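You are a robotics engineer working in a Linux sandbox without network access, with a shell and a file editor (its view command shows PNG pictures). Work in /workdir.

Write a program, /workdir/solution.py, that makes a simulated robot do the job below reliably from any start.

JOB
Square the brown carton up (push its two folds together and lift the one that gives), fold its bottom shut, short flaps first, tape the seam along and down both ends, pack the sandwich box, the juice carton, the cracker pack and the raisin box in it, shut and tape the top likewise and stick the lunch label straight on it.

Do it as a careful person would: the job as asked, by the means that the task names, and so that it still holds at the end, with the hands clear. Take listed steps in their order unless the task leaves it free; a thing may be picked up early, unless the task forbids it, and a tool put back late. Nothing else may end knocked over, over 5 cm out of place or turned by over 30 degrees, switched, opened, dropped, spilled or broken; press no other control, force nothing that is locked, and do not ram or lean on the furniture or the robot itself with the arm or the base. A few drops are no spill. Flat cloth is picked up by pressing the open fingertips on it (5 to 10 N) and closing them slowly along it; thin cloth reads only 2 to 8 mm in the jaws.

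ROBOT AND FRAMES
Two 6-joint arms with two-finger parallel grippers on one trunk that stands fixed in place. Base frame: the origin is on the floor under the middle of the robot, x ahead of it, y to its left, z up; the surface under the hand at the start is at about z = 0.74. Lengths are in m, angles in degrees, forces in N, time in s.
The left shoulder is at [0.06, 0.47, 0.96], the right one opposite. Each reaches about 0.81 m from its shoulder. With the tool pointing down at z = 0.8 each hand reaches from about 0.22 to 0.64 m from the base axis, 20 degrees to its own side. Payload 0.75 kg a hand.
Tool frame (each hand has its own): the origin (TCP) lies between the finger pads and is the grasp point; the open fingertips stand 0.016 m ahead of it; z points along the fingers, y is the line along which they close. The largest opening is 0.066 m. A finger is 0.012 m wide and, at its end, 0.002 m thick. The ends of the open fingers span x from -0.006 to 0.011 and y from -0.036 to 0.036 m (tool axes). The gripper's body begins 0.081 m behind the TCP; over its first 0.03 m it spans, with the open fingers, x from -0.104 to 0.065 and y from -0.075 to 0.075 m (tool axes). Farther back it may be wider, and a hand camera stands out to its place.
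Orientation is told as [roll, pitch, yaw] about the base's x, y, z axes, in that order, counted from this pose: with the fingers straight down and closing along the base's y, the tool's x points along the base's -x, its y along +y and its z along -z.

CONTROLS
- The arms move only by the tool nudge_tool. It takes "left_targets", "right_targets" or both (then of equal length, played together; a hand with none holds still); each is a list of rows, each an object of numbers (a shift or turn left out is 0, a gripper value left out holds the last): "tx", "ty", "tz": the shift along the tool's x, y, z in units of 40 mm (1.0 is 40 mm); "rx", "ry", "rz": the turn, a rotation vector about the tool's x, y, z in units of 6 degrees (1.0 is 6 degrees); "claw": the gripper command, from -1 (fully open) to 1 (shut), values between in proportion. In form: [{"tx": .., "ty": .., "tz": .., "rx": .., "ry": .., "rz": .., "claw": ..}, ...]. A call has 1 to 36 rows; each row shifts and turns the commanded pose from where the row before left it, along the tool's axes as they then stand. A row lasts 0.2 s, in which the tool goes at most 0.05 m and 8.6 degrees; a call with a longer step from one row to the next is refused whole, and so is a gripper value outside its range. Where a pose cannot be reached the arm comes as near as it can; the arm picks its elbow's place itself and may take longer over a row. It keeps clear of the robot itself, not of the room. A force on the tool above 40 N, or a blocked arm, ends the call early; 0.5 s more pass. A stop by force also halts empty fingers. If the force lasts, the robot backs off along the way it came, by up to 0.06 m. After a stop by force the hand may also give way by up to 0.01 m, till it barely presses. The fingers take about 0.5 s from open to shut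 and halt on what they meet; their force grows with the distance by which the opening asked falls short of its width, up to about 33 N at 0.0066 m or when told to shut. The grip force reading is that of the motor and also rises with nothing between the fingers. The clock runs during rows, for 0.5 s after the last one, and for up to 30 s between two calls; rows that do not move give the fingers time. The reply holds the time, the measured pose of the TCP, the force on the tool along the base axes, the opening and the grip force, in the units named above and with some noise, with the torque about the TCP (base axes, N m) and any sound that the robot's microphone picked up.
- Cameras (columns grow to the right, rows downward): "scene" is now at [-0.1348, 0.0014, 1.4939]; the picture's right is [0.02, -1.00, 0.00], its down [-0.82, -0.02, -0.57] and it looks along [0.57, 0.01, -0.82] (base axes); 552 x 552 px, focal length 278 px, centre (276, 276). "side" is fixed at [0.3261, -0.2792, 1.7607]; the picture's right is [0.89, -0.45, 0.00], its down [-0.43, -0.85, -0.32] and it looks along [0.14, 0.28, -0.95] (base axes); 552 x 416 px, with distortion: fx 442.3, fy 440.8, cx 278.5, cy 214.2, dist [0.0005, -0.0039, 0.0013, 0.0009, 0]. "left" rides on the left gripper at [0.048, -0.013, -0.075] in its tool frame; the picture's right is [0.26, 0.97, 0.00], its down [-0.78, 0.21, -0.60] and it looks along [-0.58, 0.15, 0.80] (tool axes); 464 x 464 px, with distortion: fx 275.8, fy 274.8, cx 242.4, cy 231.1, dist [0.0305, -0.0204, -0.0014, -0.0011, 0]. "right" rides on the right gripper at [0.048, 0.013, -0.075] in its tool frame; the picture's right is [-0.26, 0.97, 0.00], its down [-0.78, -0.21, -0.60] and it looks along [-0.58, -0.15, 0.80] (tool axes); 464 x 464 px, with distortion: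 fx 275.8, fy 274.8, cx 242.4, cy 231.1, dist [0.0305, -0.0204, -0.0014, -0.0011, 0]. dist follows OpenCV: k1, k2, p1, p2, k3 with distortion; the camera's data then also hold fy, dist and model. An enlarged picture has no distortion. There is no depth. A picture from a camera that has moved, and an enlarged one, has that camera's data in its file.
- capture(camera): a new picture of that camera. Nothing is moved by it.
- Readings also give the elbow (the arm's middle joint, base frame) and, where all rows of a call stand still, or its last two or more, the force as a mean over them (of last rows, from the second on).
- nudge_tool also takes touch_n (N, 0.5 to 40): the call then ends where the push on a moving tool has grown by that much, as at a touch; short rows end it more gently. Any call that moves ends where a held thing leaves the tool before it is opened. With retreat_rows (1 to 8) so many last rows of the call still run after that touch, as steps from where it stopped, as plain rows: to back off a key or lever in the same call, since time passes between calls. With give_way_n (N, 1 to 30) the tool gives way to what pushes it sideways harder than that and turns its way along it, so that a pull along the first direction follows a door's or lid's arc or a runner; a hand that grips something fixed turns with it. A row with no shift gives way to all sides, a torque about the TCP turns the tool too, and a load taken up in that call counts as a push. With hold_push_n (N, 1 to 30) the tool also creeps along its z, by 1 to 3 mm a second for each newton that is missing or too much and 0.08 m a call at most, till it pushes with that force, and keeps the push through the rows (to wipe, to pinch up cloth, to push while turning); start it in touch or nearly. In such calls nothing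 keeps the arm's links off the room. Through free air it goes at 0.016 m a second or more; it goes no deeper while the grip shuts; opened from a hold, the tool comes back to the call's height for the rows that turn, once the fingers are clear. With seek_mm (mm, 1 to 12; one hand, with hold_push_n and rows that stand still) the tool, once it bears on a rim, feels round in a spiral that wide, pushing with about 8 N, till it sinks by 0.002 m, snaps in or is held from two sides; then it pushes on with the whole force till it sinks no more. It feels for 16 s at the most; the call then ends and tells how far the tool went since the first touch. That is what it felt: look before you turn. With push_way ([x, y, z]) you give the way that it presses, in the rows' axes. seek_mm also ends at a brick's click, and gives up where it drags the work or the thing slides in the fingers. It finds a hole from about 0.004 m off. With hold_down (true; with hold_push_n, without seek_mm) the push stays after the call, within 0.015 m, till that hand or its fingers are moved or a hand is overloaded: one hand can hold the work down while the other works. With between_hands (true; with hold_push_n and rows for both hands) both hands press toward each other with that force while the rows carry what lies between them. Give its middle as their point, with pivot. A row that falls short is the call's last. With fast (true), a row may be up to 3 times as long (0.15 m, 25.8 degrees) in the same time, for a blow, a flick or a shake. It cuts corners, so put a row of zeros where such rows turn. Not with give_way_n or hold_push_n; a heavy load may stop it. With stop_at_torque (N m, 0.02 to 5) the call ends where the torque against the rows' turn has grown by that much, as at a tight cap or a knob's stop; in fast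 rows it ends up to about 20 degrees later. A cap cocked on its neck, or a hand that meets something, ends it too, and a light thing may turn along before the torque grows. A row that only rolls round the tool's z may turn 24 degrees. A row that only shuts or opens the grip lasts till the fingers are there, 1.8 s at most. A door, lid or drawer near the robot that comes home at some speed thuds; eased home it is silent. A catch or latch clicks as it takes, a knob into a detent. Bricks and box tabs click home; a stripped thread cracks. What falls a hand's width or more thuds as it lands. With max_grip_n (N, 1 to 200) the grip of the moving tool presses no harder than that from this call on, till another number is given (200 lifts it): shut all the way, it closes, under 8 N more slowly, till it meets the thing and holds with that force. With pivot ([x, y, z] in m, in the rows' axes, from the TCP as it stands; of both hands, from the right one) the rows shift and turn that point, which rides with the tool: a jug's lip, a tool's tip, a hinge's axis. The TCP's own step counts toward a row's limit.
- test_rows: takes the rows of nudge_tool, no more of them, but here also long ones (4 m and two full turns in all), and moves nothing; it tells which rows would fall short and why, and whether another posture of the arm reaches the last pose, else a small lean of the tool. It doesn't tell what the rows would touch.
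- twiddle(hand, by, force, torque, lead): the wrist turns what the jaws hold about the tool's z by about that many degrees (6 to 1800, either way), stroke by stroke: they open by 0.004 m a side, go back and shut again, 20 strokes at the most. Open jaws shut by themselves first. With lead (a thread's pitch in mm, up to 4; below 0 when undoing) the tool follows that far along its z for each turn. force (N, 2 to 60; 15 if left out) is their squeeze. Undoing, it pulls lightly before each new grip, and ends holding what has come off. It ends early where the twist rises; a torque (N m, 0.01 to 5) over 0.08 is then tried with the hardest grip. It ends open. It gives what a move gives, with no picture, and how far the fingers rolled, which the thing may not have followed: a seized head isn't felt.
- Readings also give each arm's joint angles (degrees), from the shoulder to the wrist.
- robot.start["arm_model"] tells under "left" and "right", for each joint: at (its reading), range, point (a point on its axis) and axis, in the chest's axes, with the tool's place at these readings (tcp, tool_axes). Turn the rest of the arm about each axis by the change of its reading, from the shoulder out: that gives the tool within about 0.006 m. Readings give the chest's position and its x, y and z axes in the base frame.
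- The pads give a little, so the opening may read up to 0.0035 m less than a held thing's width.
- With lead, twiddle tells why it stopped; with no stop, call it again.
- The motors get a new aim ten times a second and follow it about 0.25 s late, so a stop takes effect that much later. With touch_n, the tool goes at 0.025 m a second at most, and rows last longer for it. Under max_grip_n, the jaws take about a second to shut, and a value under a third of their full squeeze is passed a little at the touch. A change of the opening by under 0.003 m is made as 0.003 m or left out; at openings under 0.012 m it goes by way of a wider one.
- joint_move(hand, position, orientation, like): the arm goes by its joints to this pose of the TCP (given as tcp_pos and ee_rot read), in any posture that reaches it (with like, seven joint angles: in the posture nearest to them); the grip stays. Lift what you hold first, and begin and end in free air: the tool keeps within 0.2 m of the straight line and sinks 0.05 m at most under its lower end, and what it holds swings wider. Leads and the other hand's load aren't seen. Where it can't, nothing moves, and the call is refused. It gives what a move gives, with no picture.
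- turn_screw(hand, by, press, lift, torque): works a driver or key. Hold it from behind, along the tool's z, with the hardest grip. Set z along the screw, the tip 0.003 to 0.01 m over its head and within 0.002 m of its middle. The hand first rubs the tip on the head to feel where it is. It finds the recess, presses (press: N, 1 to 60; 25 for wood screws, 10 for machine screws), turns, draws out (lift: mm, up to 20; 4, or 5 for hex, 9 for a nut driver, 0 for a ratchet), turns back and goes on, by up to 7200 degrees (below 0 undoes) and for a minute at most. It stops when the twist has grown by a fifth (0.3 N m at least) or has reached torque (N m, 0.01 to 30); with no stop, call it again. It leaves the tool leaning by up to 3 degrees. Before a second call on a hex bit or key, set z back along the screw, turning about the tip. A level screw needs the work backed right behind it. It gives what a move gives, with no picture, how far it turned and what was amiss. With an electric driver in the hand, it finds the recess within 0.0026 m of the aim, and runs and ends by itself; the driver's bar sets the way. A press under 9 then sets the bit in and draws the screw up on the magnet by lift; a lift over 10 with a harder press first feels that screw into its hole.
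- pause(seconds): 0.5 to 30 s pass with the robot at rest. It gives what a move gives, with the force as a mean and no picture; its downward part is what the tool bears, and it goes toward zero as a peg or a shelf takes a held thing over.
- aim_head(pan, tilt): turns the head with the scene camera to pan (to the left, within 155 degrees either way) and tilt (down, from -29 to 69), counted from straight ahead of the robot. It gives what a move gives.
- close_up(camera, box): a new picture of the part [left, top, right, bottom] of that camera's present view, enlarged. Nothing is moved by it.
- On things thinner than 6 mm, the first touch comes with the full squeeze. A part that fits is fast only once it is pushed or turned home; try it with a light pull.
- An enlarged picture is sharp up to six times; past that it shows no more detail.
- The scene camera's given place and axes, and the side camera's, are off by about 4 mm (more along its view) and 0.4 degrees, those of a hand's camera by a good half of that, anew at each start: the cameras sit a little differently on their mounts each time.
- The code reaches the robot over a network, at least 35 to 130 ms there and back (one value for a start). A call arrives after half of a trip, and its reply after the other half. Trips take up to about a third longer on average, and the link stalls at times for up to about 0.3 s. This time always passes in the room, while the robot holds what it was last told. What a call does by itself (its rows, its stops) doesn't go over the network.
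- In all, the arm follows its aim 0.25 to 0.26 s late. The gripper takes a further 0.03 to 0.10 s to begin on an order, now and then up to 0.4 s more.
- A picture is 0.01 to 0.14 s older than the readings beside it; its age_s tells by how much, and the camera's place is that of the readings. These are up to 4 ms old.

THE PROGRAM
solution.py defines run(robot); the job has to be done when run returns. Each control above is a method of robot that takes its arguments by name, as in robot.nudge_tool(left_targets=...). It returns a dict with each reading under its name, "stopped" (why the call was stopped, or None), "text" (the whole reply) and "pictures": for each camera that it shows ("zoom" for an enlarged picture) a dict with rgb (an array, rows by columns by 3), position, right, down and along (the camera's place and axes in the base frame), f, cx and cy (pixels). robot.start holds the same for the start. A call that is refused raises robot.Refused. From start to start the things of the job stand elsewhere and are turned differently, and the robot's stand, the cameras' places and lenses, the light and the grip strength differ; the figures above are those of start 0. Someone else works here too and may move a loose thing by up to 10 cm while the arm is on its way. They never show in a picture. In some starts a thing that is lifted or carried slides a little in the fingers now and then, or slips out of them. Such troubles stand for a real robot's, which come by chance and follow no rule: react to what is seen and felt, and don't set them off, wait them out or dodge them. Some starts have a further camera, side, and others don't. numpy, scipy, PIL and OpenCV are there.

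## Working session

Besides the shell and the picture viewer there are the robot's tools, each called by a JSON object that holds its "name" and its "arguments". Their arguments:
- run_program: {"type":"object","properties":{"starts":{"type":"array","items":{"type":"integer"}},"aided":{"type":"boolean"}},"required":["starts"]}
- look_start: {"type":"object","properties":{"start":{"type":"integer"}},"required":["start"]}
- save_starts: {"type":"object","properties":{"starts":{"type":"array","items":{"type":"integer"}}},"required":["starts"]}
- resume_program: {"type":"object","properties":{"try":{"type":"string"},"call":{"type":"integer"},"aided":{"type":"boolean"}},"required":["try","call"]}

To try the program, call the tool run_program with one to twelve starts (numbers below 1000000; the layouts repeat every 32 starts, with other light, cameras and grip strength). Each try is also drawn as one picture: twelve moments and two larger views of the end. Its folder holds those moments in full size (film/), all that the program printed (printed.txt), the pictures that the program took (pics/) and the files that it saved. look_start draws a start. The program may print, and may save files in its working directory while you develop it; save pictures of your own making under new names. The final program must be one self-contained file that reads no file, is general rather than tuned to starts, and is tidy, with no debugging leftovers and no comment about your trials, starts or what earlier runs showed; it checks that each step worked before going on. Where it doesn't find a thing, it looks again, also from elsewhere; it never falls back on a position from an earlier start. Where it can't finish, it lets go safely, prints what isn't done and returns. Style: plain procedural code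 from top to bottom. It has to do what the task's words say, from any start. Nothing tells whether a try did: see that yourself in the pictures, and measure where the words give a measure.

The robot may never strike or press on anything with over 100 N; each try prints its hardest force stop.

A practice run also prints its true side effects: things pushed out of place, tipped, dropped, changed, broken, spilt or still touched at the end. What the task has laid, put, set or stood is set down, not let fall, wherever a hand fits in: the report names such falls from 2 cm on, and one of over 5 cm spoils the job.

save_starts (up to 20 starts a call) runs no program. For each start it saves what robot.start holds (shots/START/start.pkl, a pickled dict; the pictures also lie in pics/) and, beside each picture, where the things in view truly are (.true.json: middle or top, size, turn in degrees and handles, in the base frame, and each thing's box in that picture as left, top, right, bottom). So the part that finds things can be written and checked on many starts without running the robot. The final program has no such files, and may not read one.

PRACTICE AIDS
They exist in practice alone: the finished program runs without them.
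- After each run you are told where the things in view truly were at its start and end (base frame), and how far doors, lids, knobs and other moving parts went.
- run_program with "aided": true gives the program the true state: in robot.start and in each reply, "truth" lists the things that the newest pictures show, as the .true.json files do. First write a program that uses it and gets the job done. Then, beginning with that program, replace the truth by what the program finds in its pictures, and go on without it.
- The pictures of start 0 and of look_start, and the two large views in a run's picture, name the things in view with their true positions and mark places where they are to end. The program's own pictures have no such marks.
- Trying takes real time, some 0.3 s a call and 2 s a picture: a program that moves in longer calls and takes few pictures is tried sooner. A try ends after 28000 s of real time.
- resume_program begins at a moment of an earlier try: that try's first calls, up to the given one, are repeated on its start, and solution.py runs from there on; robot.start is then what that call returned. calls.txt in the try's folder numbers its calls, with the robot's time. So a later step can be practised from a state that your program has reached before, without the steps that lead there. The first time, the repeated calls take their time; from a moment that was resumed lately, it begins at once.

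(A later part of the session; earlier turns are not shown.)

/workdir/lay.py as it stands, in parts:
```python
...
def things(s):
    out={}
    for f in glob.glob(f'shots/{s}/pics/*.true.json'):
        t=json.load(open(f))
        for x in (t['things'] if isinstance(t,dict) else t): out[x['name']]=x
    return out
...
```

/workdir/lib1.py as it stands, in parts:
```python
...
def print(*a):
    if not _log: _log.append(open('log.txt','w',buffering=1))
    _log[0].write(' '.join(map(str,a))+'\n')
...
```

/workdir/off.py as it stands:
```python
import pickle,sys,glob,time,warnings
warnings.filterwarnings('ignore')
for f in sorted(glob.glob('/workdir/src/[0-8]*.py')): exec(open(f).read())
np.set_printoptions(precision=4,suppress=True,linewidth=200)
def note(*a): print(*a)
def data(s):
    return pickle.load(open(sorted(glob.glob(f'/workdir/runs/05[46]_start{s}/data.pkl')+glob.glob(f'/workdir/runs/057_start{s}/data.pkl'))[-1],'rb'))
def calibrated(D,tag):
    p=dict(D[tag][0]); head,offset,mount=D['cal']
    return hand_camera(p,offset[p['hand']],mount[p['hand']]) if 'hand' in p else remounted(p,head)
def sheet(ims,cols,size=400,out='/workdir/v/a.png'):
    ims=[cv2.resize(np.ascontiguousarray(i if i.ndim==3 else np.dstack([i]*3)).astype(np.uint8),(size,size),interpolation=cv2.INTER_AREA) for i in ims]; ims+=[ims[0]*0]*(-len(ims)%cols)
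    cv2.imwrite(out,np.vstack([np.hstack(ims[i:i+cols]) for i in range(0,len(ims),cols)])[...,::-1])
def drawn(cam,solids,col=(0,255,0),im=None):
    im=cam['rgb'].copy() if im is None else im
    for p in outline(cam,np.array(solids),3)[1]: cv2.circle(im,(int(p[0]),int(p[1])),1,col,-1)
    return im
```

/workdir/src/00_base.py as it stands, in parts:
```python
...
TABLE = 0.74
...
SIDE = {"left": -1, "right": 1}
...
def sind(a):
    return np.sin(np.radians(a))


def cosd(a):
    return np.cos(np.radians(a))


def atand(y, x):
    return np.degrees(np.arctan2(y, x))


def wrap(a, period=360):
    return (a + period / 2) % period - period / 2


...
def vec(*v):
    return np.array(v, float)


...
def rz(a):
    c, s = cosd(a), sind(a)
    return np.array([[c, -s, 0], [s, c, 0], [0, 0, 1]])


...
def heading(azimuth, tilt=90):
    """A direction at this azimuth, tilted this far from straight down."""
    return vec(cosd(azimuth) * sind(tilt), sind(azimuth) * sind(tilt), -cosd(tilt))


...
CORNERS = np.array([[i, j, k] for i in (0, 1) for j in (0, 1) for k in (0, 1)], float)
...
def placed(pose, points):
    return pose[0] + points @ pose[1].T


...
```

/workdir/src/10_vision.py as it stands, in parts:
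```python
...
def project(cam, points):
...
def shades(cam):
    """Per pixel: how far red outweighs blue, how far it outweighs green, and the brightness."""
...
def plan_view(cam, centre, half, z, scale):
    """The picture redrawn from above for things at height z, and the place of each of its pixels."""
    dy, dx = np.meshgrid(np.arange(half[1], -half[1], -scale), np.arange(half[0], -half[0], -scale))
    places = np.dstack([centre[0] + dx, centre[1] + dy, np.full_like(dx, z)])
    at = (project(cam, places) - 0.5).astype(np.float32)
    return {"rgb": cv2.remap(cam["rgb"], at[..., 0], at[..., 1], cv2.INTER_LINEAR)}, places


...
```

View /workdir/v/a.png

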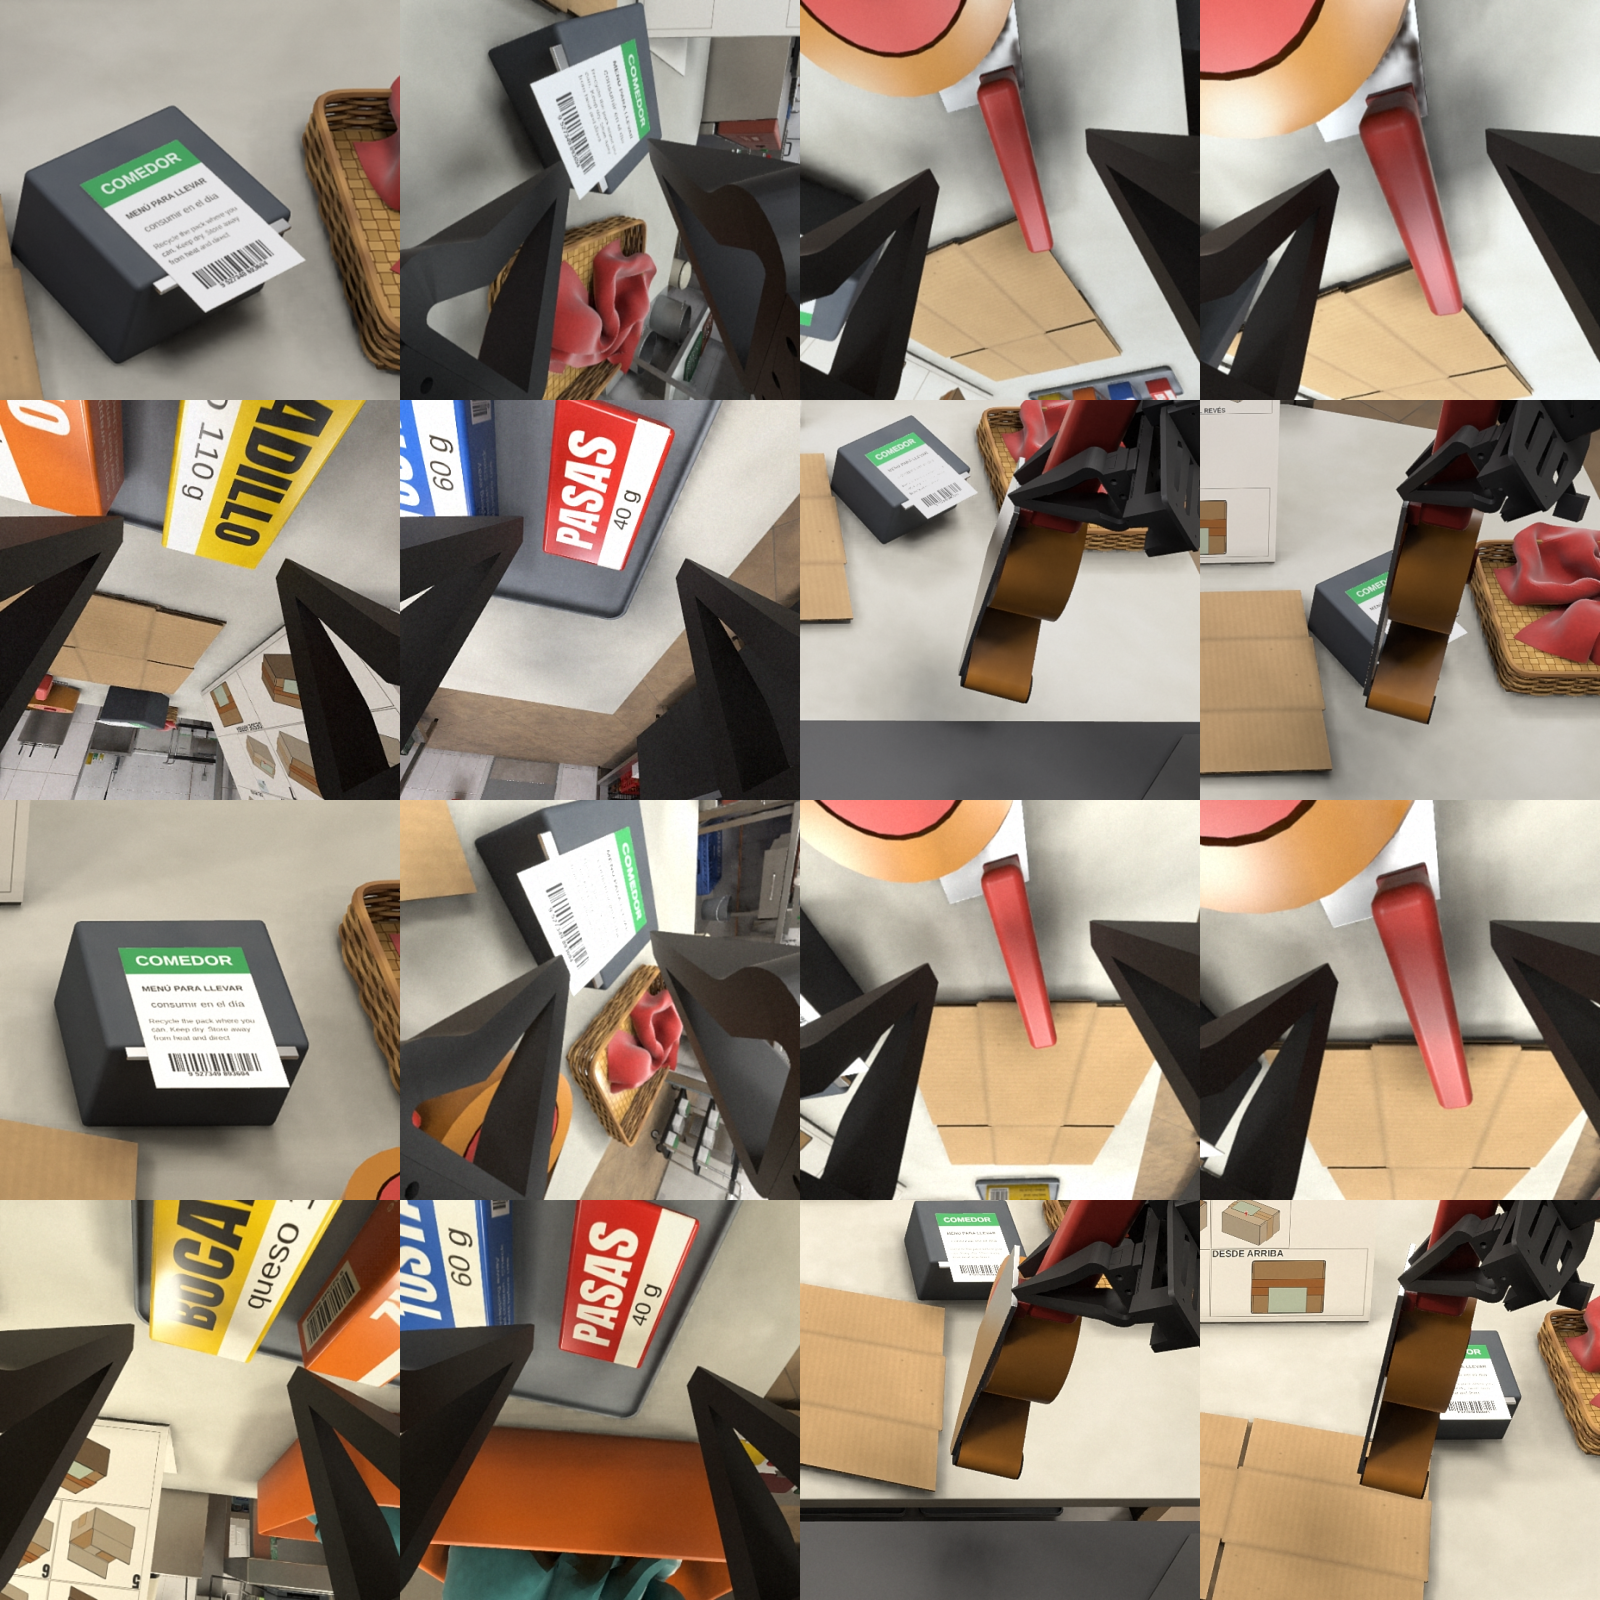

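```bash
cd /workdir && python3 - <<'E'
s=open('src/10_vision.py').read()
s+='''

# hue from and to, saturation from and to
COLOURS = {"red": (-14, 12, 0.4, 1), "orange": (13, 31, 0.45, 1), "yellow": (38, 66, 0.5, 1), "blue": (-155, -125, 0.4, 1),
           "green": (105, 160, 0.25, 1), "tape": (20, 40, 0.56, 1), "card": (20, 48, 0.2, 1)}


def hsv(cam):
    """Hue, saturation and brightness, with the colour cast taken out and the whitest things at about 1."""
    if "hsv" not in cam:
        f = cv2.GaussianBlur(cam["rgb"].astype(np.float32), (0, 0), 0.7) + 1
        top, light = f.max(2), np.percentile(f.max(2), 90)
        plain = (f.min(2) > 0.75 * top) & (top > 0.5 * light) & (top < 250)
        white = np.median(f[plain] / top[plain, None], 0) if plain.sum() > 500 else np.ones(3)
        hue, saturation, value = cv2.split(cv2.cvtColor((f / white / light).astype(np.float32), cv2.COLOR_RGB2HSV))
        cam["hsv"] = wrap(hue), saturation, value
    return cam["hsv"]


def colour(cam, name):
    (hue, saturation, value), (a, b, least, most) = hsv(cam), COLOURS[name]
    return ((hue > a) & (hue < b) & (saturation > least) & (saturation <= most) & (value > 0.13)).astype(np.float32)


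def under(cam, weights, solids):
    """The sum of the weights over the pixels that these convex solids take up, and the count of those pixels."""
    points = project(cam, solids) - 0.5
    low = np.clip(np.floor(points.min((0, 1))), 0, weights.shape[::-1]).astype(int)
    high = np.clip(np.ceil(points.max((0, 1))) + 1, 0, weights.shape[::-1]).astype(int)
    if np.any(high <= low):
        return 0.0, 1
    mask = np.zeros((high - low)[::-1], np.uint8)
    for corners in np.clip(np.round((points - low) * 8), -3e4, 3e4).astype(np.int32):
        cv2.fillConvexPoly(mask, cv2.convexHull(corners), 1, shift=3)
    count = cv2.countNonZero(mask)
    return cv2.mean(weights[low[1]:high[1], low[0]:high[0]], mask)[0] * count, max(count, 1)


def share(cam, weights, solids):
    total, count = under(cam, weights, solids)
    return total / count


def climb(score, start, steps, rounds=5):
    """The numbers near the start that score best, by a pattern search with ever smaller steps."""
    x, best = np.array(start, float), score(np.array(start, float))
    for size in 0.5 ** np.arange(rounds):
        for _ in range(12):
            before = best
            for d in np.diag(steps)[np.array(steps) > 0] * size:
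                for sign in (1, -1):
                    value = score(x + sign * d)
                    if value > best:
                        x, best = x + sign * d, value
                        break
            if best == before:
                break
    return x, best


def scattered(cam, mask, z, spacing, within):
    """Places at height z, about so far apart, that are seen on the mask and lie within these corners."""
    plan = np.dstack(np.meshgrid(*[np.arange(a, b, spacing) for a, b in zip(*within)], [z])).reshape(-1, 3)
    at = project(cam, plan) - 0.5
    return plan[map_coordinates(mask, [at[:, 1], at[:, 0]], order=1) > 0.5]


def best_of(score, starts, steps, keep=3):
    """Climb from the most promising starts."""
    return max([climb(score, x, steps, 3) for x in sorted(starts, key=score)[-keep:]], key=lambda found: found[1], default=(None, -9))
'''
open('src/10_vision.py','w').write(s)
E
cat > src/30_things.py <<'E'


# --------------------------------------------------------- the loose things

PACKS = {"sandwich box": ("yellow", vec(0.125, 0.052, 0.04)), "juice carton": ("orange", vec(0.118, 0.047, 0.038)),
         "cracker pack": ("blue", vec(0.1, 0.045, 0.028)), "raisin box": ("red", vec(0.062, 0.042, 0.022))}
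TRAY_TOP, GUN_LEVEL, LABEL_LEVEL = TABLE + 0.004, TABLE + 0.029, TABLE + 0.075
LEFT_SIDE, RIGHT_SIDE = ((0.15, -0.2), (0.66, 0.68)), ((0.15, -0.62), (0.7, 0.05))


def block(centre, sides):
    return (centre + (CORNERS - 0.5) * sides)[None]


def drum(x, y, radius, low, high):
    return np.array([[(x + radius * cosd(a), y + radius * sind(a), z) for a in range(0, 360, 18) for z in (low, high)]])


def lying(x, z):
    """The pose of a thing from its place and yaw on the table."""
    return vec(x[0], x[1], z), rz(x[2])


def numbers_of(pose):
    return vec(pose[0][0], pose[0][1], atand(pose[1][1, 0], pose[1][0, 0]))


ROLLER, ROLLER_RADIUS = vec(0.141, -0.047, 0), 0.012
HANDLE = block(vec(-0.093, -0.017, 0), (0.128, 0.02, 0.03))
ROLL, HUB = drum(0.033, 0.0105, 0.054, -0.023, 0.025), drum(0.033, 0.0105, 0.037, 0.024, 0.025)
LABEL, LABEL_BAND = block(0 * X, (0.114, 0.076, 0)), block(0.045 * X, (0.024, 0.076, 0))


def settle(cam, parts, pose, steps=(0.004, 0.004, 2)):
    """The pose on the table, near this one, at which the solids of all parts best cover their weights."""
    def score(x):
        return sum(under(cam, weights, placed(lying(x, pose[0][2]), solids))[0] for weights, solids in parts)

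    return lying(climb(score, numbers_of(pose), steps)[0], pose[0][2])


def stands_out(cam, mask, pose, solid, margin):
    """How much more of the mask lies on the solid than on and round it."""
    middle = solid.mean(1)
    wider = solid + np.sign(solid - middle) * (margin, margin, 0)
    return share(cam, mask, placed(pose, solid)) - share(cam, mask, placed(pose, wider))


def find_pack(cam, name, within=LEFT_SIDE):
    """The pack's pose and its sides as it lies, or None."""
    own, (a, b, c) = colour(cam, PACKS[name][0]), PACKS[name][1]
    found = []
    for favour, sides in ((0.04, vec(a, b, c)), (0, vec(a, c, b)), (0, vec(b, c, a))):
        z, solid = TRAY_TOP + sides[2] / 2, block(0 * X, sides)
        starts = [vec(p[0], p[1], yaw) for p in scattered(cam, own, z, 0.018, within) for yaw in range(0, 180, 30)]
        x, score = best_of(lambda x: stands_out(cam, own, lying(x, z), solid, 0.018), starts, (0.008, 0.008, 8))
        if score > 0.2:
            found.append((score + favour, lying(x, z), sides))
    if not found:
        return None
    _, pose, sides = max(found, key=lambda f: f[0])
    return settle_pack(cam, name, pose, sides), sides


def settle_pack(cam, name, pose, sides, steps=(0.004, 0.004, 2)):
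    own = colour(cam, PACKS[name][0])
    return settle(cam, [(own - 0.3 * (1 - own) * (hsv(cam)[2] > 0.2), block(0 * X, sides))], pose, steps)


def find_gun(cam):
    red, tape = colour(cam, "red"), colour(cam, "tape")

    def score(x):
        pose = lying(x, GUN_LEVEL)
        return stands_out(cam, red, pose, HANDLE, 0.02) + share(cam, red, placed(pose, HUB)) / 2 + share(cam, tape, placed(pose, ROLL))

    starts = [vec(*(p - rz(yaw) @ HANDLE[0].mean(0))[:2], yaw) for p in scattered(cam, red, GUN_LEVEL, 0.016, RIGHT_SIDE) for yaw in range(-150, -20, 15)]
    x, score = best_of(score, starts, (0.008, 0.008, 4))
    return settle_gun(cam, lying(x, GUN_LEVEL)) if score > 1.15 else None


def settle_gun(cam, pose, steps=(0.004, 0.004, 2)):
    red, tape = colour(cam, "red"), colour(cam, "tape")
    return settle(cam, [(2 * red - 1, HANDLE), (red - 0.5, HUB), (np.maximum(red, tape) - 0.5, ROLL)], pose, steps)


def label_parts(cam):
    green = colour(cam, "green")
    return [(np.maximum(green, hsv(cam)[2] > 0.68) - 0.5, LABEL), (green - 0.5, LABEL_BAND)]


def find_label(cam):
    """The label on its feeder; its x runs from the free end to the green one."""
    parts = label_parts(cam)
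    starts = [vec(*(p - 0.045 * heading(yaw))[:2], yaw) for p in scattered(cam, colour(cam, "green"), LABEL_LEVEL, 0.01, RIGHT_SIDE) for yaw in range(-75, 76, 15)]
    x, score = best_of(lambda x: sum(share(cam, weights, placed(lying(x, LABEL_LEVEL), solid)) for weights, solid in parts), starts, (0.006, 0.006, 6))
    return settle(cam, parts, lying(x, LABEL_LEVEL)) if score > 0.45 else None


def table_edge(cam):
    """Where the bright table top begins in front of the robot."""
    plan, places = plan_view(cam, vec(0.25, 0), (0.09, 0.3), TABLE, 0.003)
    light = shades(plan)[2]
    bright = (light > 0.7 * np.percentile(light[:15], 75)).mean(1) > 0.3
    return places[np.argmin(np.r_[bright[:-1], False]), 0, 0]
E
cat > t1.py <<'E'
exec(open('off.py').read())
SS=[0,1,34,3,4,5,6,7,8,9,10,11,12,14]
def err(p,t,off=0,per=180): return 'None' if p is None else '%4.1f %4.1f %4.1f'%(*((p[0]-t['centre'])[:2]*1000),wrap(numbers_of(p)[2]-t['yaw']-off,per))
for s in SS:
    D=data(s); T=D['label'][1]; t0=time.time(); c=calibrated(D,'left'); o=[]
    for n in PACKS:
        f=find_pack(c,n); o.append(err(f and f[0],T[n])+('' if f is None or f[1][2]==T[n]['size'][2] else ' SIDE'))
    t1=time.time(); c=calibrated(D,'right'); g=find_gun(c); l=find_label(c)
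    print(s,' | '.join(o),'G',err(g,T['red tape gun'],0,360),'L',err(l,T['lunch label'],90,360),'edge %.3f'%table_edge(calibrated(D,'all')),'%.1f %.1f'%(t1-t0,time.time()-t1))
E
python3 t1.py
```

```text
0  0.5  0.2 -1.2 | 180.0 215.0 -33.0 SIDE | -0.0 -6.5 -1.0 SIDE | -0.0  1.5  2.0 G  5.0 -9.2  1.0 L  8.8 -4.5  0.4 edge 0.244 0.5 0.3
1 None | 181.0 114.5 37.9 SIDE |  7.5 -1.8 -0.5 |  6.0 -1.0 -4.0 G -2.0 -6.2 -0.1 L  1.8 -3.7 -0.5 edge 0.217 0.5 0.4
34 172.0 342.0 -3.5 | 178.0 208.0 -83.0 SIDE | None | 379.0 434.0 79.0 SIDE G -0.5 -6.2  0.0 L  1.5 -2.9 -0.8 edge 0.220 0.6 0.4
3 -0.3  0.7  4.8 | 231.0 159.0 60.2 |  2.2  0.5  0.8 |  1.0  0.5  1.0 G  3.0 -5.7  0.5 L  6.0 -1.5  0.5 edge 0.220 0.6 0.5
4  9.0  2.2 -3.8 | 175.0 199.2 87.2 SIDE |  4.0 -3.0  0.8 SIDE | 10.0  1.0  3.8 G  4.9 -1.5  1.0 L  6.5  2.5  0.6 edge 0.226 0.5 0.5
5 153.0 336.0 -0.2 | 155.0 195.0 84.0 SIDE |  2.0 -0.3 -0.5 | 388.0 450.7 88.0 G -5.8 -4.0  0.0 L -4.7  0.1 -0.4 edge 0.214 0.6 0.3
6  9.5  3.0 -0.2 |  9.0  3.0  1.0 |  9.2  3.0  1.2 |  6.0  3.0  4.0 G  3.0 -7.9 -0.1 L  7.8 -3.9 -0.2 edge 0.298 0.4 0.3
7 186.5 398.5 84.5 | 166.0 188.5 53.2 |  3.7 -3.0  0.5 | 207.0 291.0 -3.2 G -6.0 -7.5  0.4 L -3.2 -5.0 -0.5 edge 0.217 0.5 0.3
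8 117.5 328.7 -7.2 SIDE | 169.0 206.0 83.0 SIDE |  0.5 -2.8  0.8 SIDE |  7.5  0.2  8.1 G  4.5 -5.4  0.0 L  5.8  0.4 -0.9 edge 0.247 0.4 0.4
9 -8.0 -5.3  4.4 | 149.2 200.5 12.0 SIDE | -5.0 -3.5 10.0 | -4.5 -6.0 12.7 G -3.5 -9.0  0.5 L -1.0 -4.1  1.4 edge 0.241 0.5 0.4
10 -10.0  4.0  3.8 SIDE |  6.2  9.0  6.9 |  9.2  6.7  4.1 | 10.0  6.0  4.8 G  2.5 -3.5  0.0 L  7.5  1.4  0.0 edge 0.319 0.4 0.3
11 169.0 341.0  0.9 | 173.0 214.2 82.0 SIDE |  1.0 -4.0  5.0 SIDE | -2.0 -10.0  1.2 SIDE G  2.0 -7.0 -0.2 L  4.5 -2.7 -0.2 edge 0.220 0.6 0.4
12 None | 235.7 156.5 -42.0 SIDE | -12.8 -5.5  2.4 SIDE |  6.5  1.0 -2.8 G  4.0 -8.0  0.0 L  7.5 -3.6 -0.5 edge 0.220 0.5 0.4
14 -28.8 -15.0  2.0 SIDE | 170.0 192.0 -13.0 SIDE | 11.0  3.0  1.5 | 275.0 302.0 -31.5 SIDE G  2.7 -8.2 -0.2 L  8.3 -5.0  0.2 edge 0.223 0.6 0.3
```

```bash
cd /workdir && python3 - <<'E'
from lay import things
import numpy as np
for s in range(16):
    T=things(s); t=T['lunch tray']; a=np.radians(t['yaw']); R=np.array([[np.cos(a),np.sin(a)],[-np.sin(a),np.cos(a)]])
    print(s,t['yaw'],[( (R@(np.array(T[n]['centre'])-t['centre'])[:2]*1000).round().astype(int).tolist(),T[n]['yaw']-t['yaw']) for n in ['sandwich box','juice carton','cracker pack','raisin box']])
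E
```

```text
0 -158.0 [([1, 109], 0.0), ([0, 30], 0.0), ([0, -43], 0.0), ([0, -113], 0.0)]
1 -38.0 [([0, 108], 0.0), ([1, 30], 0.0), ([0, -43], 0.0), ([0, -113], 0.0)]
2 -91.0 [([0, 108], 0.0), ([0, 30], 0.0), ([1, -43], 0.0), ([1, -113], 0.0)]
3 -27.0 [([0, 109], 0.0), ([0, 30], 0.0), ([0, -42], 0.0), ([1, -113], 0.0)]
4 -86.0 [([1, 108], 0.0), ([0, 30], 0.0), ([-1, -43], 0.0), ([-1, -113], 0.0)]
5 -90.0 [([1, 108], 0.0), ([0, 30], 0.0), ([0, -43], 0.0), ([-1, -113], 0.0)]
6 -175.0 [([0, 108], 0.0), ([0, 30], 0.0), ([0, -43], 0.0), ([-1, -112], 0.0)]
7 -177.0 [([1, 107], 0.0), ([1, 30], 0.0), ([1, -43], 0.0), ([0, -113], 0.0)]
8 -89.0 [([-1, 108], 0.0), ([0, 30], 0.0), ([0, -43], 0.0), ([1, -113], 0.0)]
9 170.0 [([-1, 109], 0.0), ([0, 30], 0.0), ([0, -43], 0.0), ([1, -113], 0.0)]
10 2.0 [([1, 107], 0.0), ([0, 30], 0.0), ([-1, -43], 0.0), ([-1, -113], 0.0)]
11 -91.0 [([0, 108], 0.0), ([-1, 30], 0.0), ([0, -43], 0.0), ([0, -113], 0.0)]
12 44.0 [([-1, 108], 0.0), ([-1, 30], 0.0), ([0, -43], 0.0), ([1, -113], 0.0)]
13 3.0 [([0, 108], 0.0), ([1, 30], 0.0), ([0, -43], 0.0), ([0, -113], 0.0)]
14 -166.0 [([1, 108], -1.0), ([0, 30], -1.0), ([0, -43], -1.0), ([-1, -113], -1.0)]
15 -90.0 [([0, 108], 0.0), ([0, 30], 0.0), ([0, -43], 0.0), ([1, -113], 0.0)]
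```

```bash
cd /workdir && cat > t2.py <<'E'
exec(open('off.py').read())
ims=[]
for s in (10,6,4,12):
    D=data(s); c=calibrated(D,'all'); plan,places=plan_view(c,vec(0.5,0),(0.4,0.6),TABLE,0.002); im=plan['rgb']
    for x in (0.2,0.3,0.4,0.5,0.6,0.7):
        r=int((0.9-x)/0.002); cv2.line(im,(0,r),(600,r),(0,0,255),1); cv2.putText(im,str(x),(2,r-2),0,0.4,(0,0,255))
    ims.append(im)
cv2.imwrite('v/a.png',np.vstack([np.hstack(ims[:2]),np.hstack(ims[2:])])[...,::-1])
E
python3 t2.py
```

```text
(no output)
```

View /workdir/v/a.png

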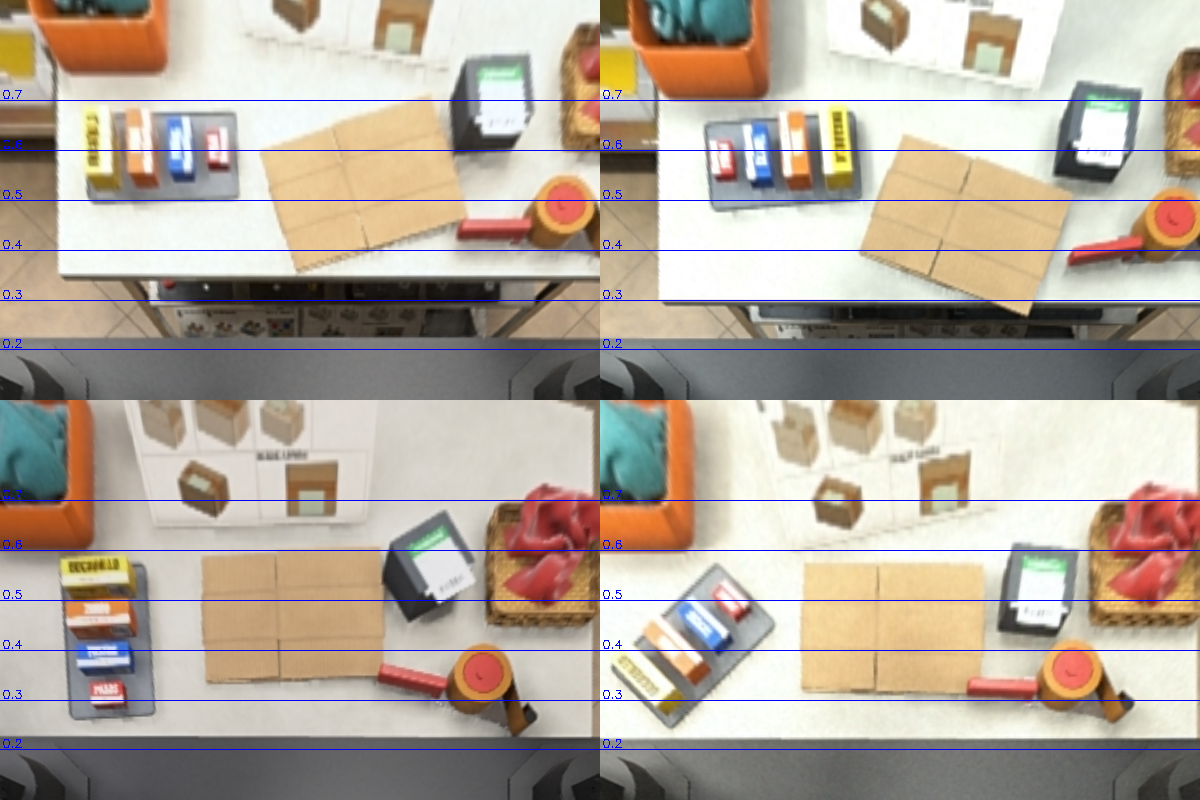

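```bash
cd /workdir && grep -l "0.12\*u\|drag" runs/0[012]*/solution.py | head; for d in $(grep -l "def drag\|def D(" runs/0[012]*/solution.py | tail -1); do echo $d; awk '/^def main/{f=1} f' $d | head -30; done; grep -n "save('a')\|save('b')" runs/0[012]*/solution.py | cut -c1-120
```

```text
runs/006_start7/solution.py:195:    save('a')
runs/008_start13/solution.py:737:    save('a')
runs/009_start13/solution.py:732:    save('a')
runs/010_start13/solution.py:714:    save('a')
runs/012_start13/solution.py:725:    if TR['left wall']['now']>5: save('a'); return True
```

```bash
cd /workdir && for r in 008 009; do awk '/^def main/{f=1} f' runs/${r}_start13/solution.py | head -24; cut -c1-200 runs/${r}_start13/log.txt | head -14; done
```

```text
def main(robot):
    begin(robot); _truth(robot.start)
    calibrate()
    flat,_=find_flat_carton()
    c=TR['brown carton']; note(flat, np.array(c['centre'])+0.075*heading(c['yaw']), c['yaw'])
    save('cal13',flat=flat)
    M=vec(flat[0],flat[1],TABLE); u=heading(flat[2])
    def poses(M,yaw,z):
        u=heading(yaw); out=[]
        for h,d in (('left',-0.12),('right',0.12)):
            P=M+d*u+z*Z; out.append(tip_at(P,axes(heading(bearing(h,P),12),y=-u)))
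        return out
    for h,p in zip(HANDS,poses(M,flat[2],0.1)): swing(h,p,UPRIGHT)
    move(*poses(M,flat[2],0.03)); st()
    move(*poses(M,flat[2],0.0),speed=0.04); st()
    goal=vec(0.40,0.02,TABLE)
    move(*poses(goal,-90,0.0),speed=0.05); st()
    move(*poses(goal,-90,0.1)); st()
    park(*HANDS)
    flat,_=find_flat_carton(); note(flat)
    M=vec(flat[0],flat[1],TABLE); u=heading(flat[2])
    A=M-0.18*u; B=M+0.03*u; F=M+0.18*u
    RL=axes(heading(flat[2],30),x=-u); RR=axes(-Z,x=u)
    swing('left',tip_at(A-0.02*u+0.12*Z,RL)); swing('right',tip_at(F+0.02*u+0.15*Z,RR))
[45] calibrated [ 0.0006 -0.0029 -0.0012  0.5265  0.0811  0.0041] [  0.4482   0.0083 -79.9379  -0.8375  -0.2355  -0.2553   4.1099  -0.5727  -1.2658  -0.0015   0.0004  -0.0026  -0.0514   0.0056   0.034
[46] [  0.4482   0.0083 -79.8281] [0.4483 0.0144 0.742 ] -79.0
[46] CK cal13
[49]  l p[0.425 0.129 0.787] d[0.9 0.7 1.2] a0.3 F[ 1.8 -2.3  3.2] w0.066 q[44 36 93 -4 40 54]
[49]  r p[ 0.467 -0.11   0.787] d[0.4 2.2 1.2] a0.4 F[1.1 1.5 3.7] w0.066 q[42 42 80  2 44 33]
[50]  l p[0.427 0.129 0.771] d[ 2.8  0.7 15. ] a0.9 F[-11.5   9.7  31.2] w0.066 q[44 38 94 -5 37 55]
[50]  r p[ 0.47  -0.11   0.771] d[ 3.3  1.9 15.6] a1.2 F[-8.1 -7.6 21.9] w0.066 q[42 44 80  2 41 33]
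[51]  l p[0.41  0.139 0.771] d[12.7 -3.5 15.8] a2.6 F[ 9.4 -6.7  6.4] w0.0657 q[ 44  34 100  -4  32  44]
[51]  r p[ 0.417 -0.105  0.774] d[19.6 -2.9 18.6] a3.0 F[10.4  4.5 10.3] w0.066 q[46 37 93  1 33 48]
[52]  l p[0.396 0.143 0.855] d[-2.   1.1 -0.6] a0.6 F[-0.3  0.7 -5.1] w0.066 q[45 24 99 -4 46 44]
[52]  r p[ 0.396 -0.103  0.853] d[-1.3 -0.9 -2.4] a0.3 F[ 0.1 -0.2 -5.7] w0.066 q[48 28 91  2 47 49]
[55] [  0.4058   0.0174 -90.6432]
[58]  l p[0.407 0.226 0.775] d[-1.   0.5  1.6] a0.2 F[0.8 0.7 3.6] w0.066 q[  23   30  114   48   36 -110]
[58]  r p[ 0.403 -0.182  0.78 ] d[-0.9  1.   3.8] a0.2 F[2.1 2.2 3.4] w0.066 q[ 40  34  96   2  48 -47]
def main(robot):
    load(robot,'cal13'); flat=S['flat']
    M=vec(flat[0],flat[1],TABLE); u=heading(flat[2])
    def poses(M,yaw,z):
        u=heading(yaw); out=[]
        for h,d in (('left',-0.12),('right',0.12)):
            P=M+d*u+z*Z; out.append(tip_at(P,axes(heading(bearing(h,P),12),y=-u)))
        return out
    for h,p in zip(HANDS,poses(M,flat[2],0.1)): swing(h,p,UPRIGHT)
    move(*poses(M,flat[2],0.03))
    move(*poses(M,flat[2],0.008),speed=0.04); st()
    goal=vec(0.40,0.0,TABLE)
    move(*poses(goal,-90,0.008),speed=0.05); st()
    move(*poses(goal,-90,0.1))
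    park(*HANDS)
    flat,_=find_flat_carton(); note(flat)
    M=vec(flat[0],flat[1],TABLE); u=heading(flat[2])
    A=M-0.18*u; B=M+0.03*u; F=M+0.18*u
    RL=axes(heading(flat[2],30),x=-u); RR=axes(heading(flat[2]+180,15),x=u)
    swing('left',tip_at(A-0.02*u+0.12*Z,RL)); swing('right',tip_at(F+0.02*u+0.15*Z,RR))
    move(tip_at(A-0.02*u+0.004*Z,RL),tip_at(F+0.02*u+0.002*Z,RR)); st()
    move(shifted(aim_of('left'),0.02*u),shifted(aim_of('right'),-0.024*u),speed=0.03); st()
    save('b',flat=flat)
    look(M+0.05*Z,0.28)
[50]  l p[0.426 0.129 0.771] d[ 1.2 -0.1  7.5] a0.5 F[-2.   2.1 14.6] w0.066 q[44 38 93 -4 38 54]
[50]  r p[ 0.469 -0.11   0.772] d[2.4 1.9 8.2] a0.8 F[-0.3 -1.  12.3] w0.066 q[42 44 80  2 42 33]
[51]  l p[0.406 0.123 0.771] d[8.7 0.7 7.4] a1.3 F[ 9. -6.  2.] w0.066 q[46 36 97 -5 35 46]
[51]  r p[ 0.406 -0.121  0.774] d[ 8.6  0.9 10.1] a1.5 F[9.6 6.6 2.1] w0.0657 q[46 35 97  1 32 47]
[55] [  0.4078  -0.0001 -89.8326]
[58]  l p[0.406 0.209 0.76 ] d[-0.9  0.7  2. ] a0.3 F[-9.2  5.8 10.4] w0.0653 q[  26   33  113   51   34 -111]
[58]  r p[ 0.408 -0.204  0.76 ] d[-0.1  0.2  2.7] a0.2 F[1.8 0.9 3. ] w0.066 q[ 32  32 106  24  33 -74]
[59]  l p[0.415 0.199 0.76 ] d[ 8.1 11.1  1.9] a1.7 F[-8.1 10.  11. ] w0.0657 q[  27   34  111   51   34 -107]
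[59]  r p[ 0.409 -0.182  0.759] d[ 0.7 -2.   1.5] a0.3 F[-7.5 -4.8  3.7] w0.066 q[ 34  34 103  22  34 -70]
[59] CK b
[61]  c[0.408, 0.085, 0.742] y-90.0 t0 bbf=0 btf=0 bw=178 fbf=0 ftf=0 lbf=0 ltf=0 lw=2
[62]  l p[0.415 0.197 0.76 ] d[7.7 8.9 1.7] a1.6 F[-4.8  6.7  8. ] w0.066 q[  27   34  111   50   33 -107]
[62]  r p[ 0.408 -0.179  0.781] d[-0.3 -1.1 -2.1] a0.5 F[ 0.3 -0.2 -6.1] w0.066 q[ 35  32 102  21  38 -68]
[64] 10 c[0.408, 0.085, 0.742] y-90.0 t0 bbf=0 btf=0 bw=178 fbf=0 ftf=0 lbf=0 ltf=0 lw=2
```

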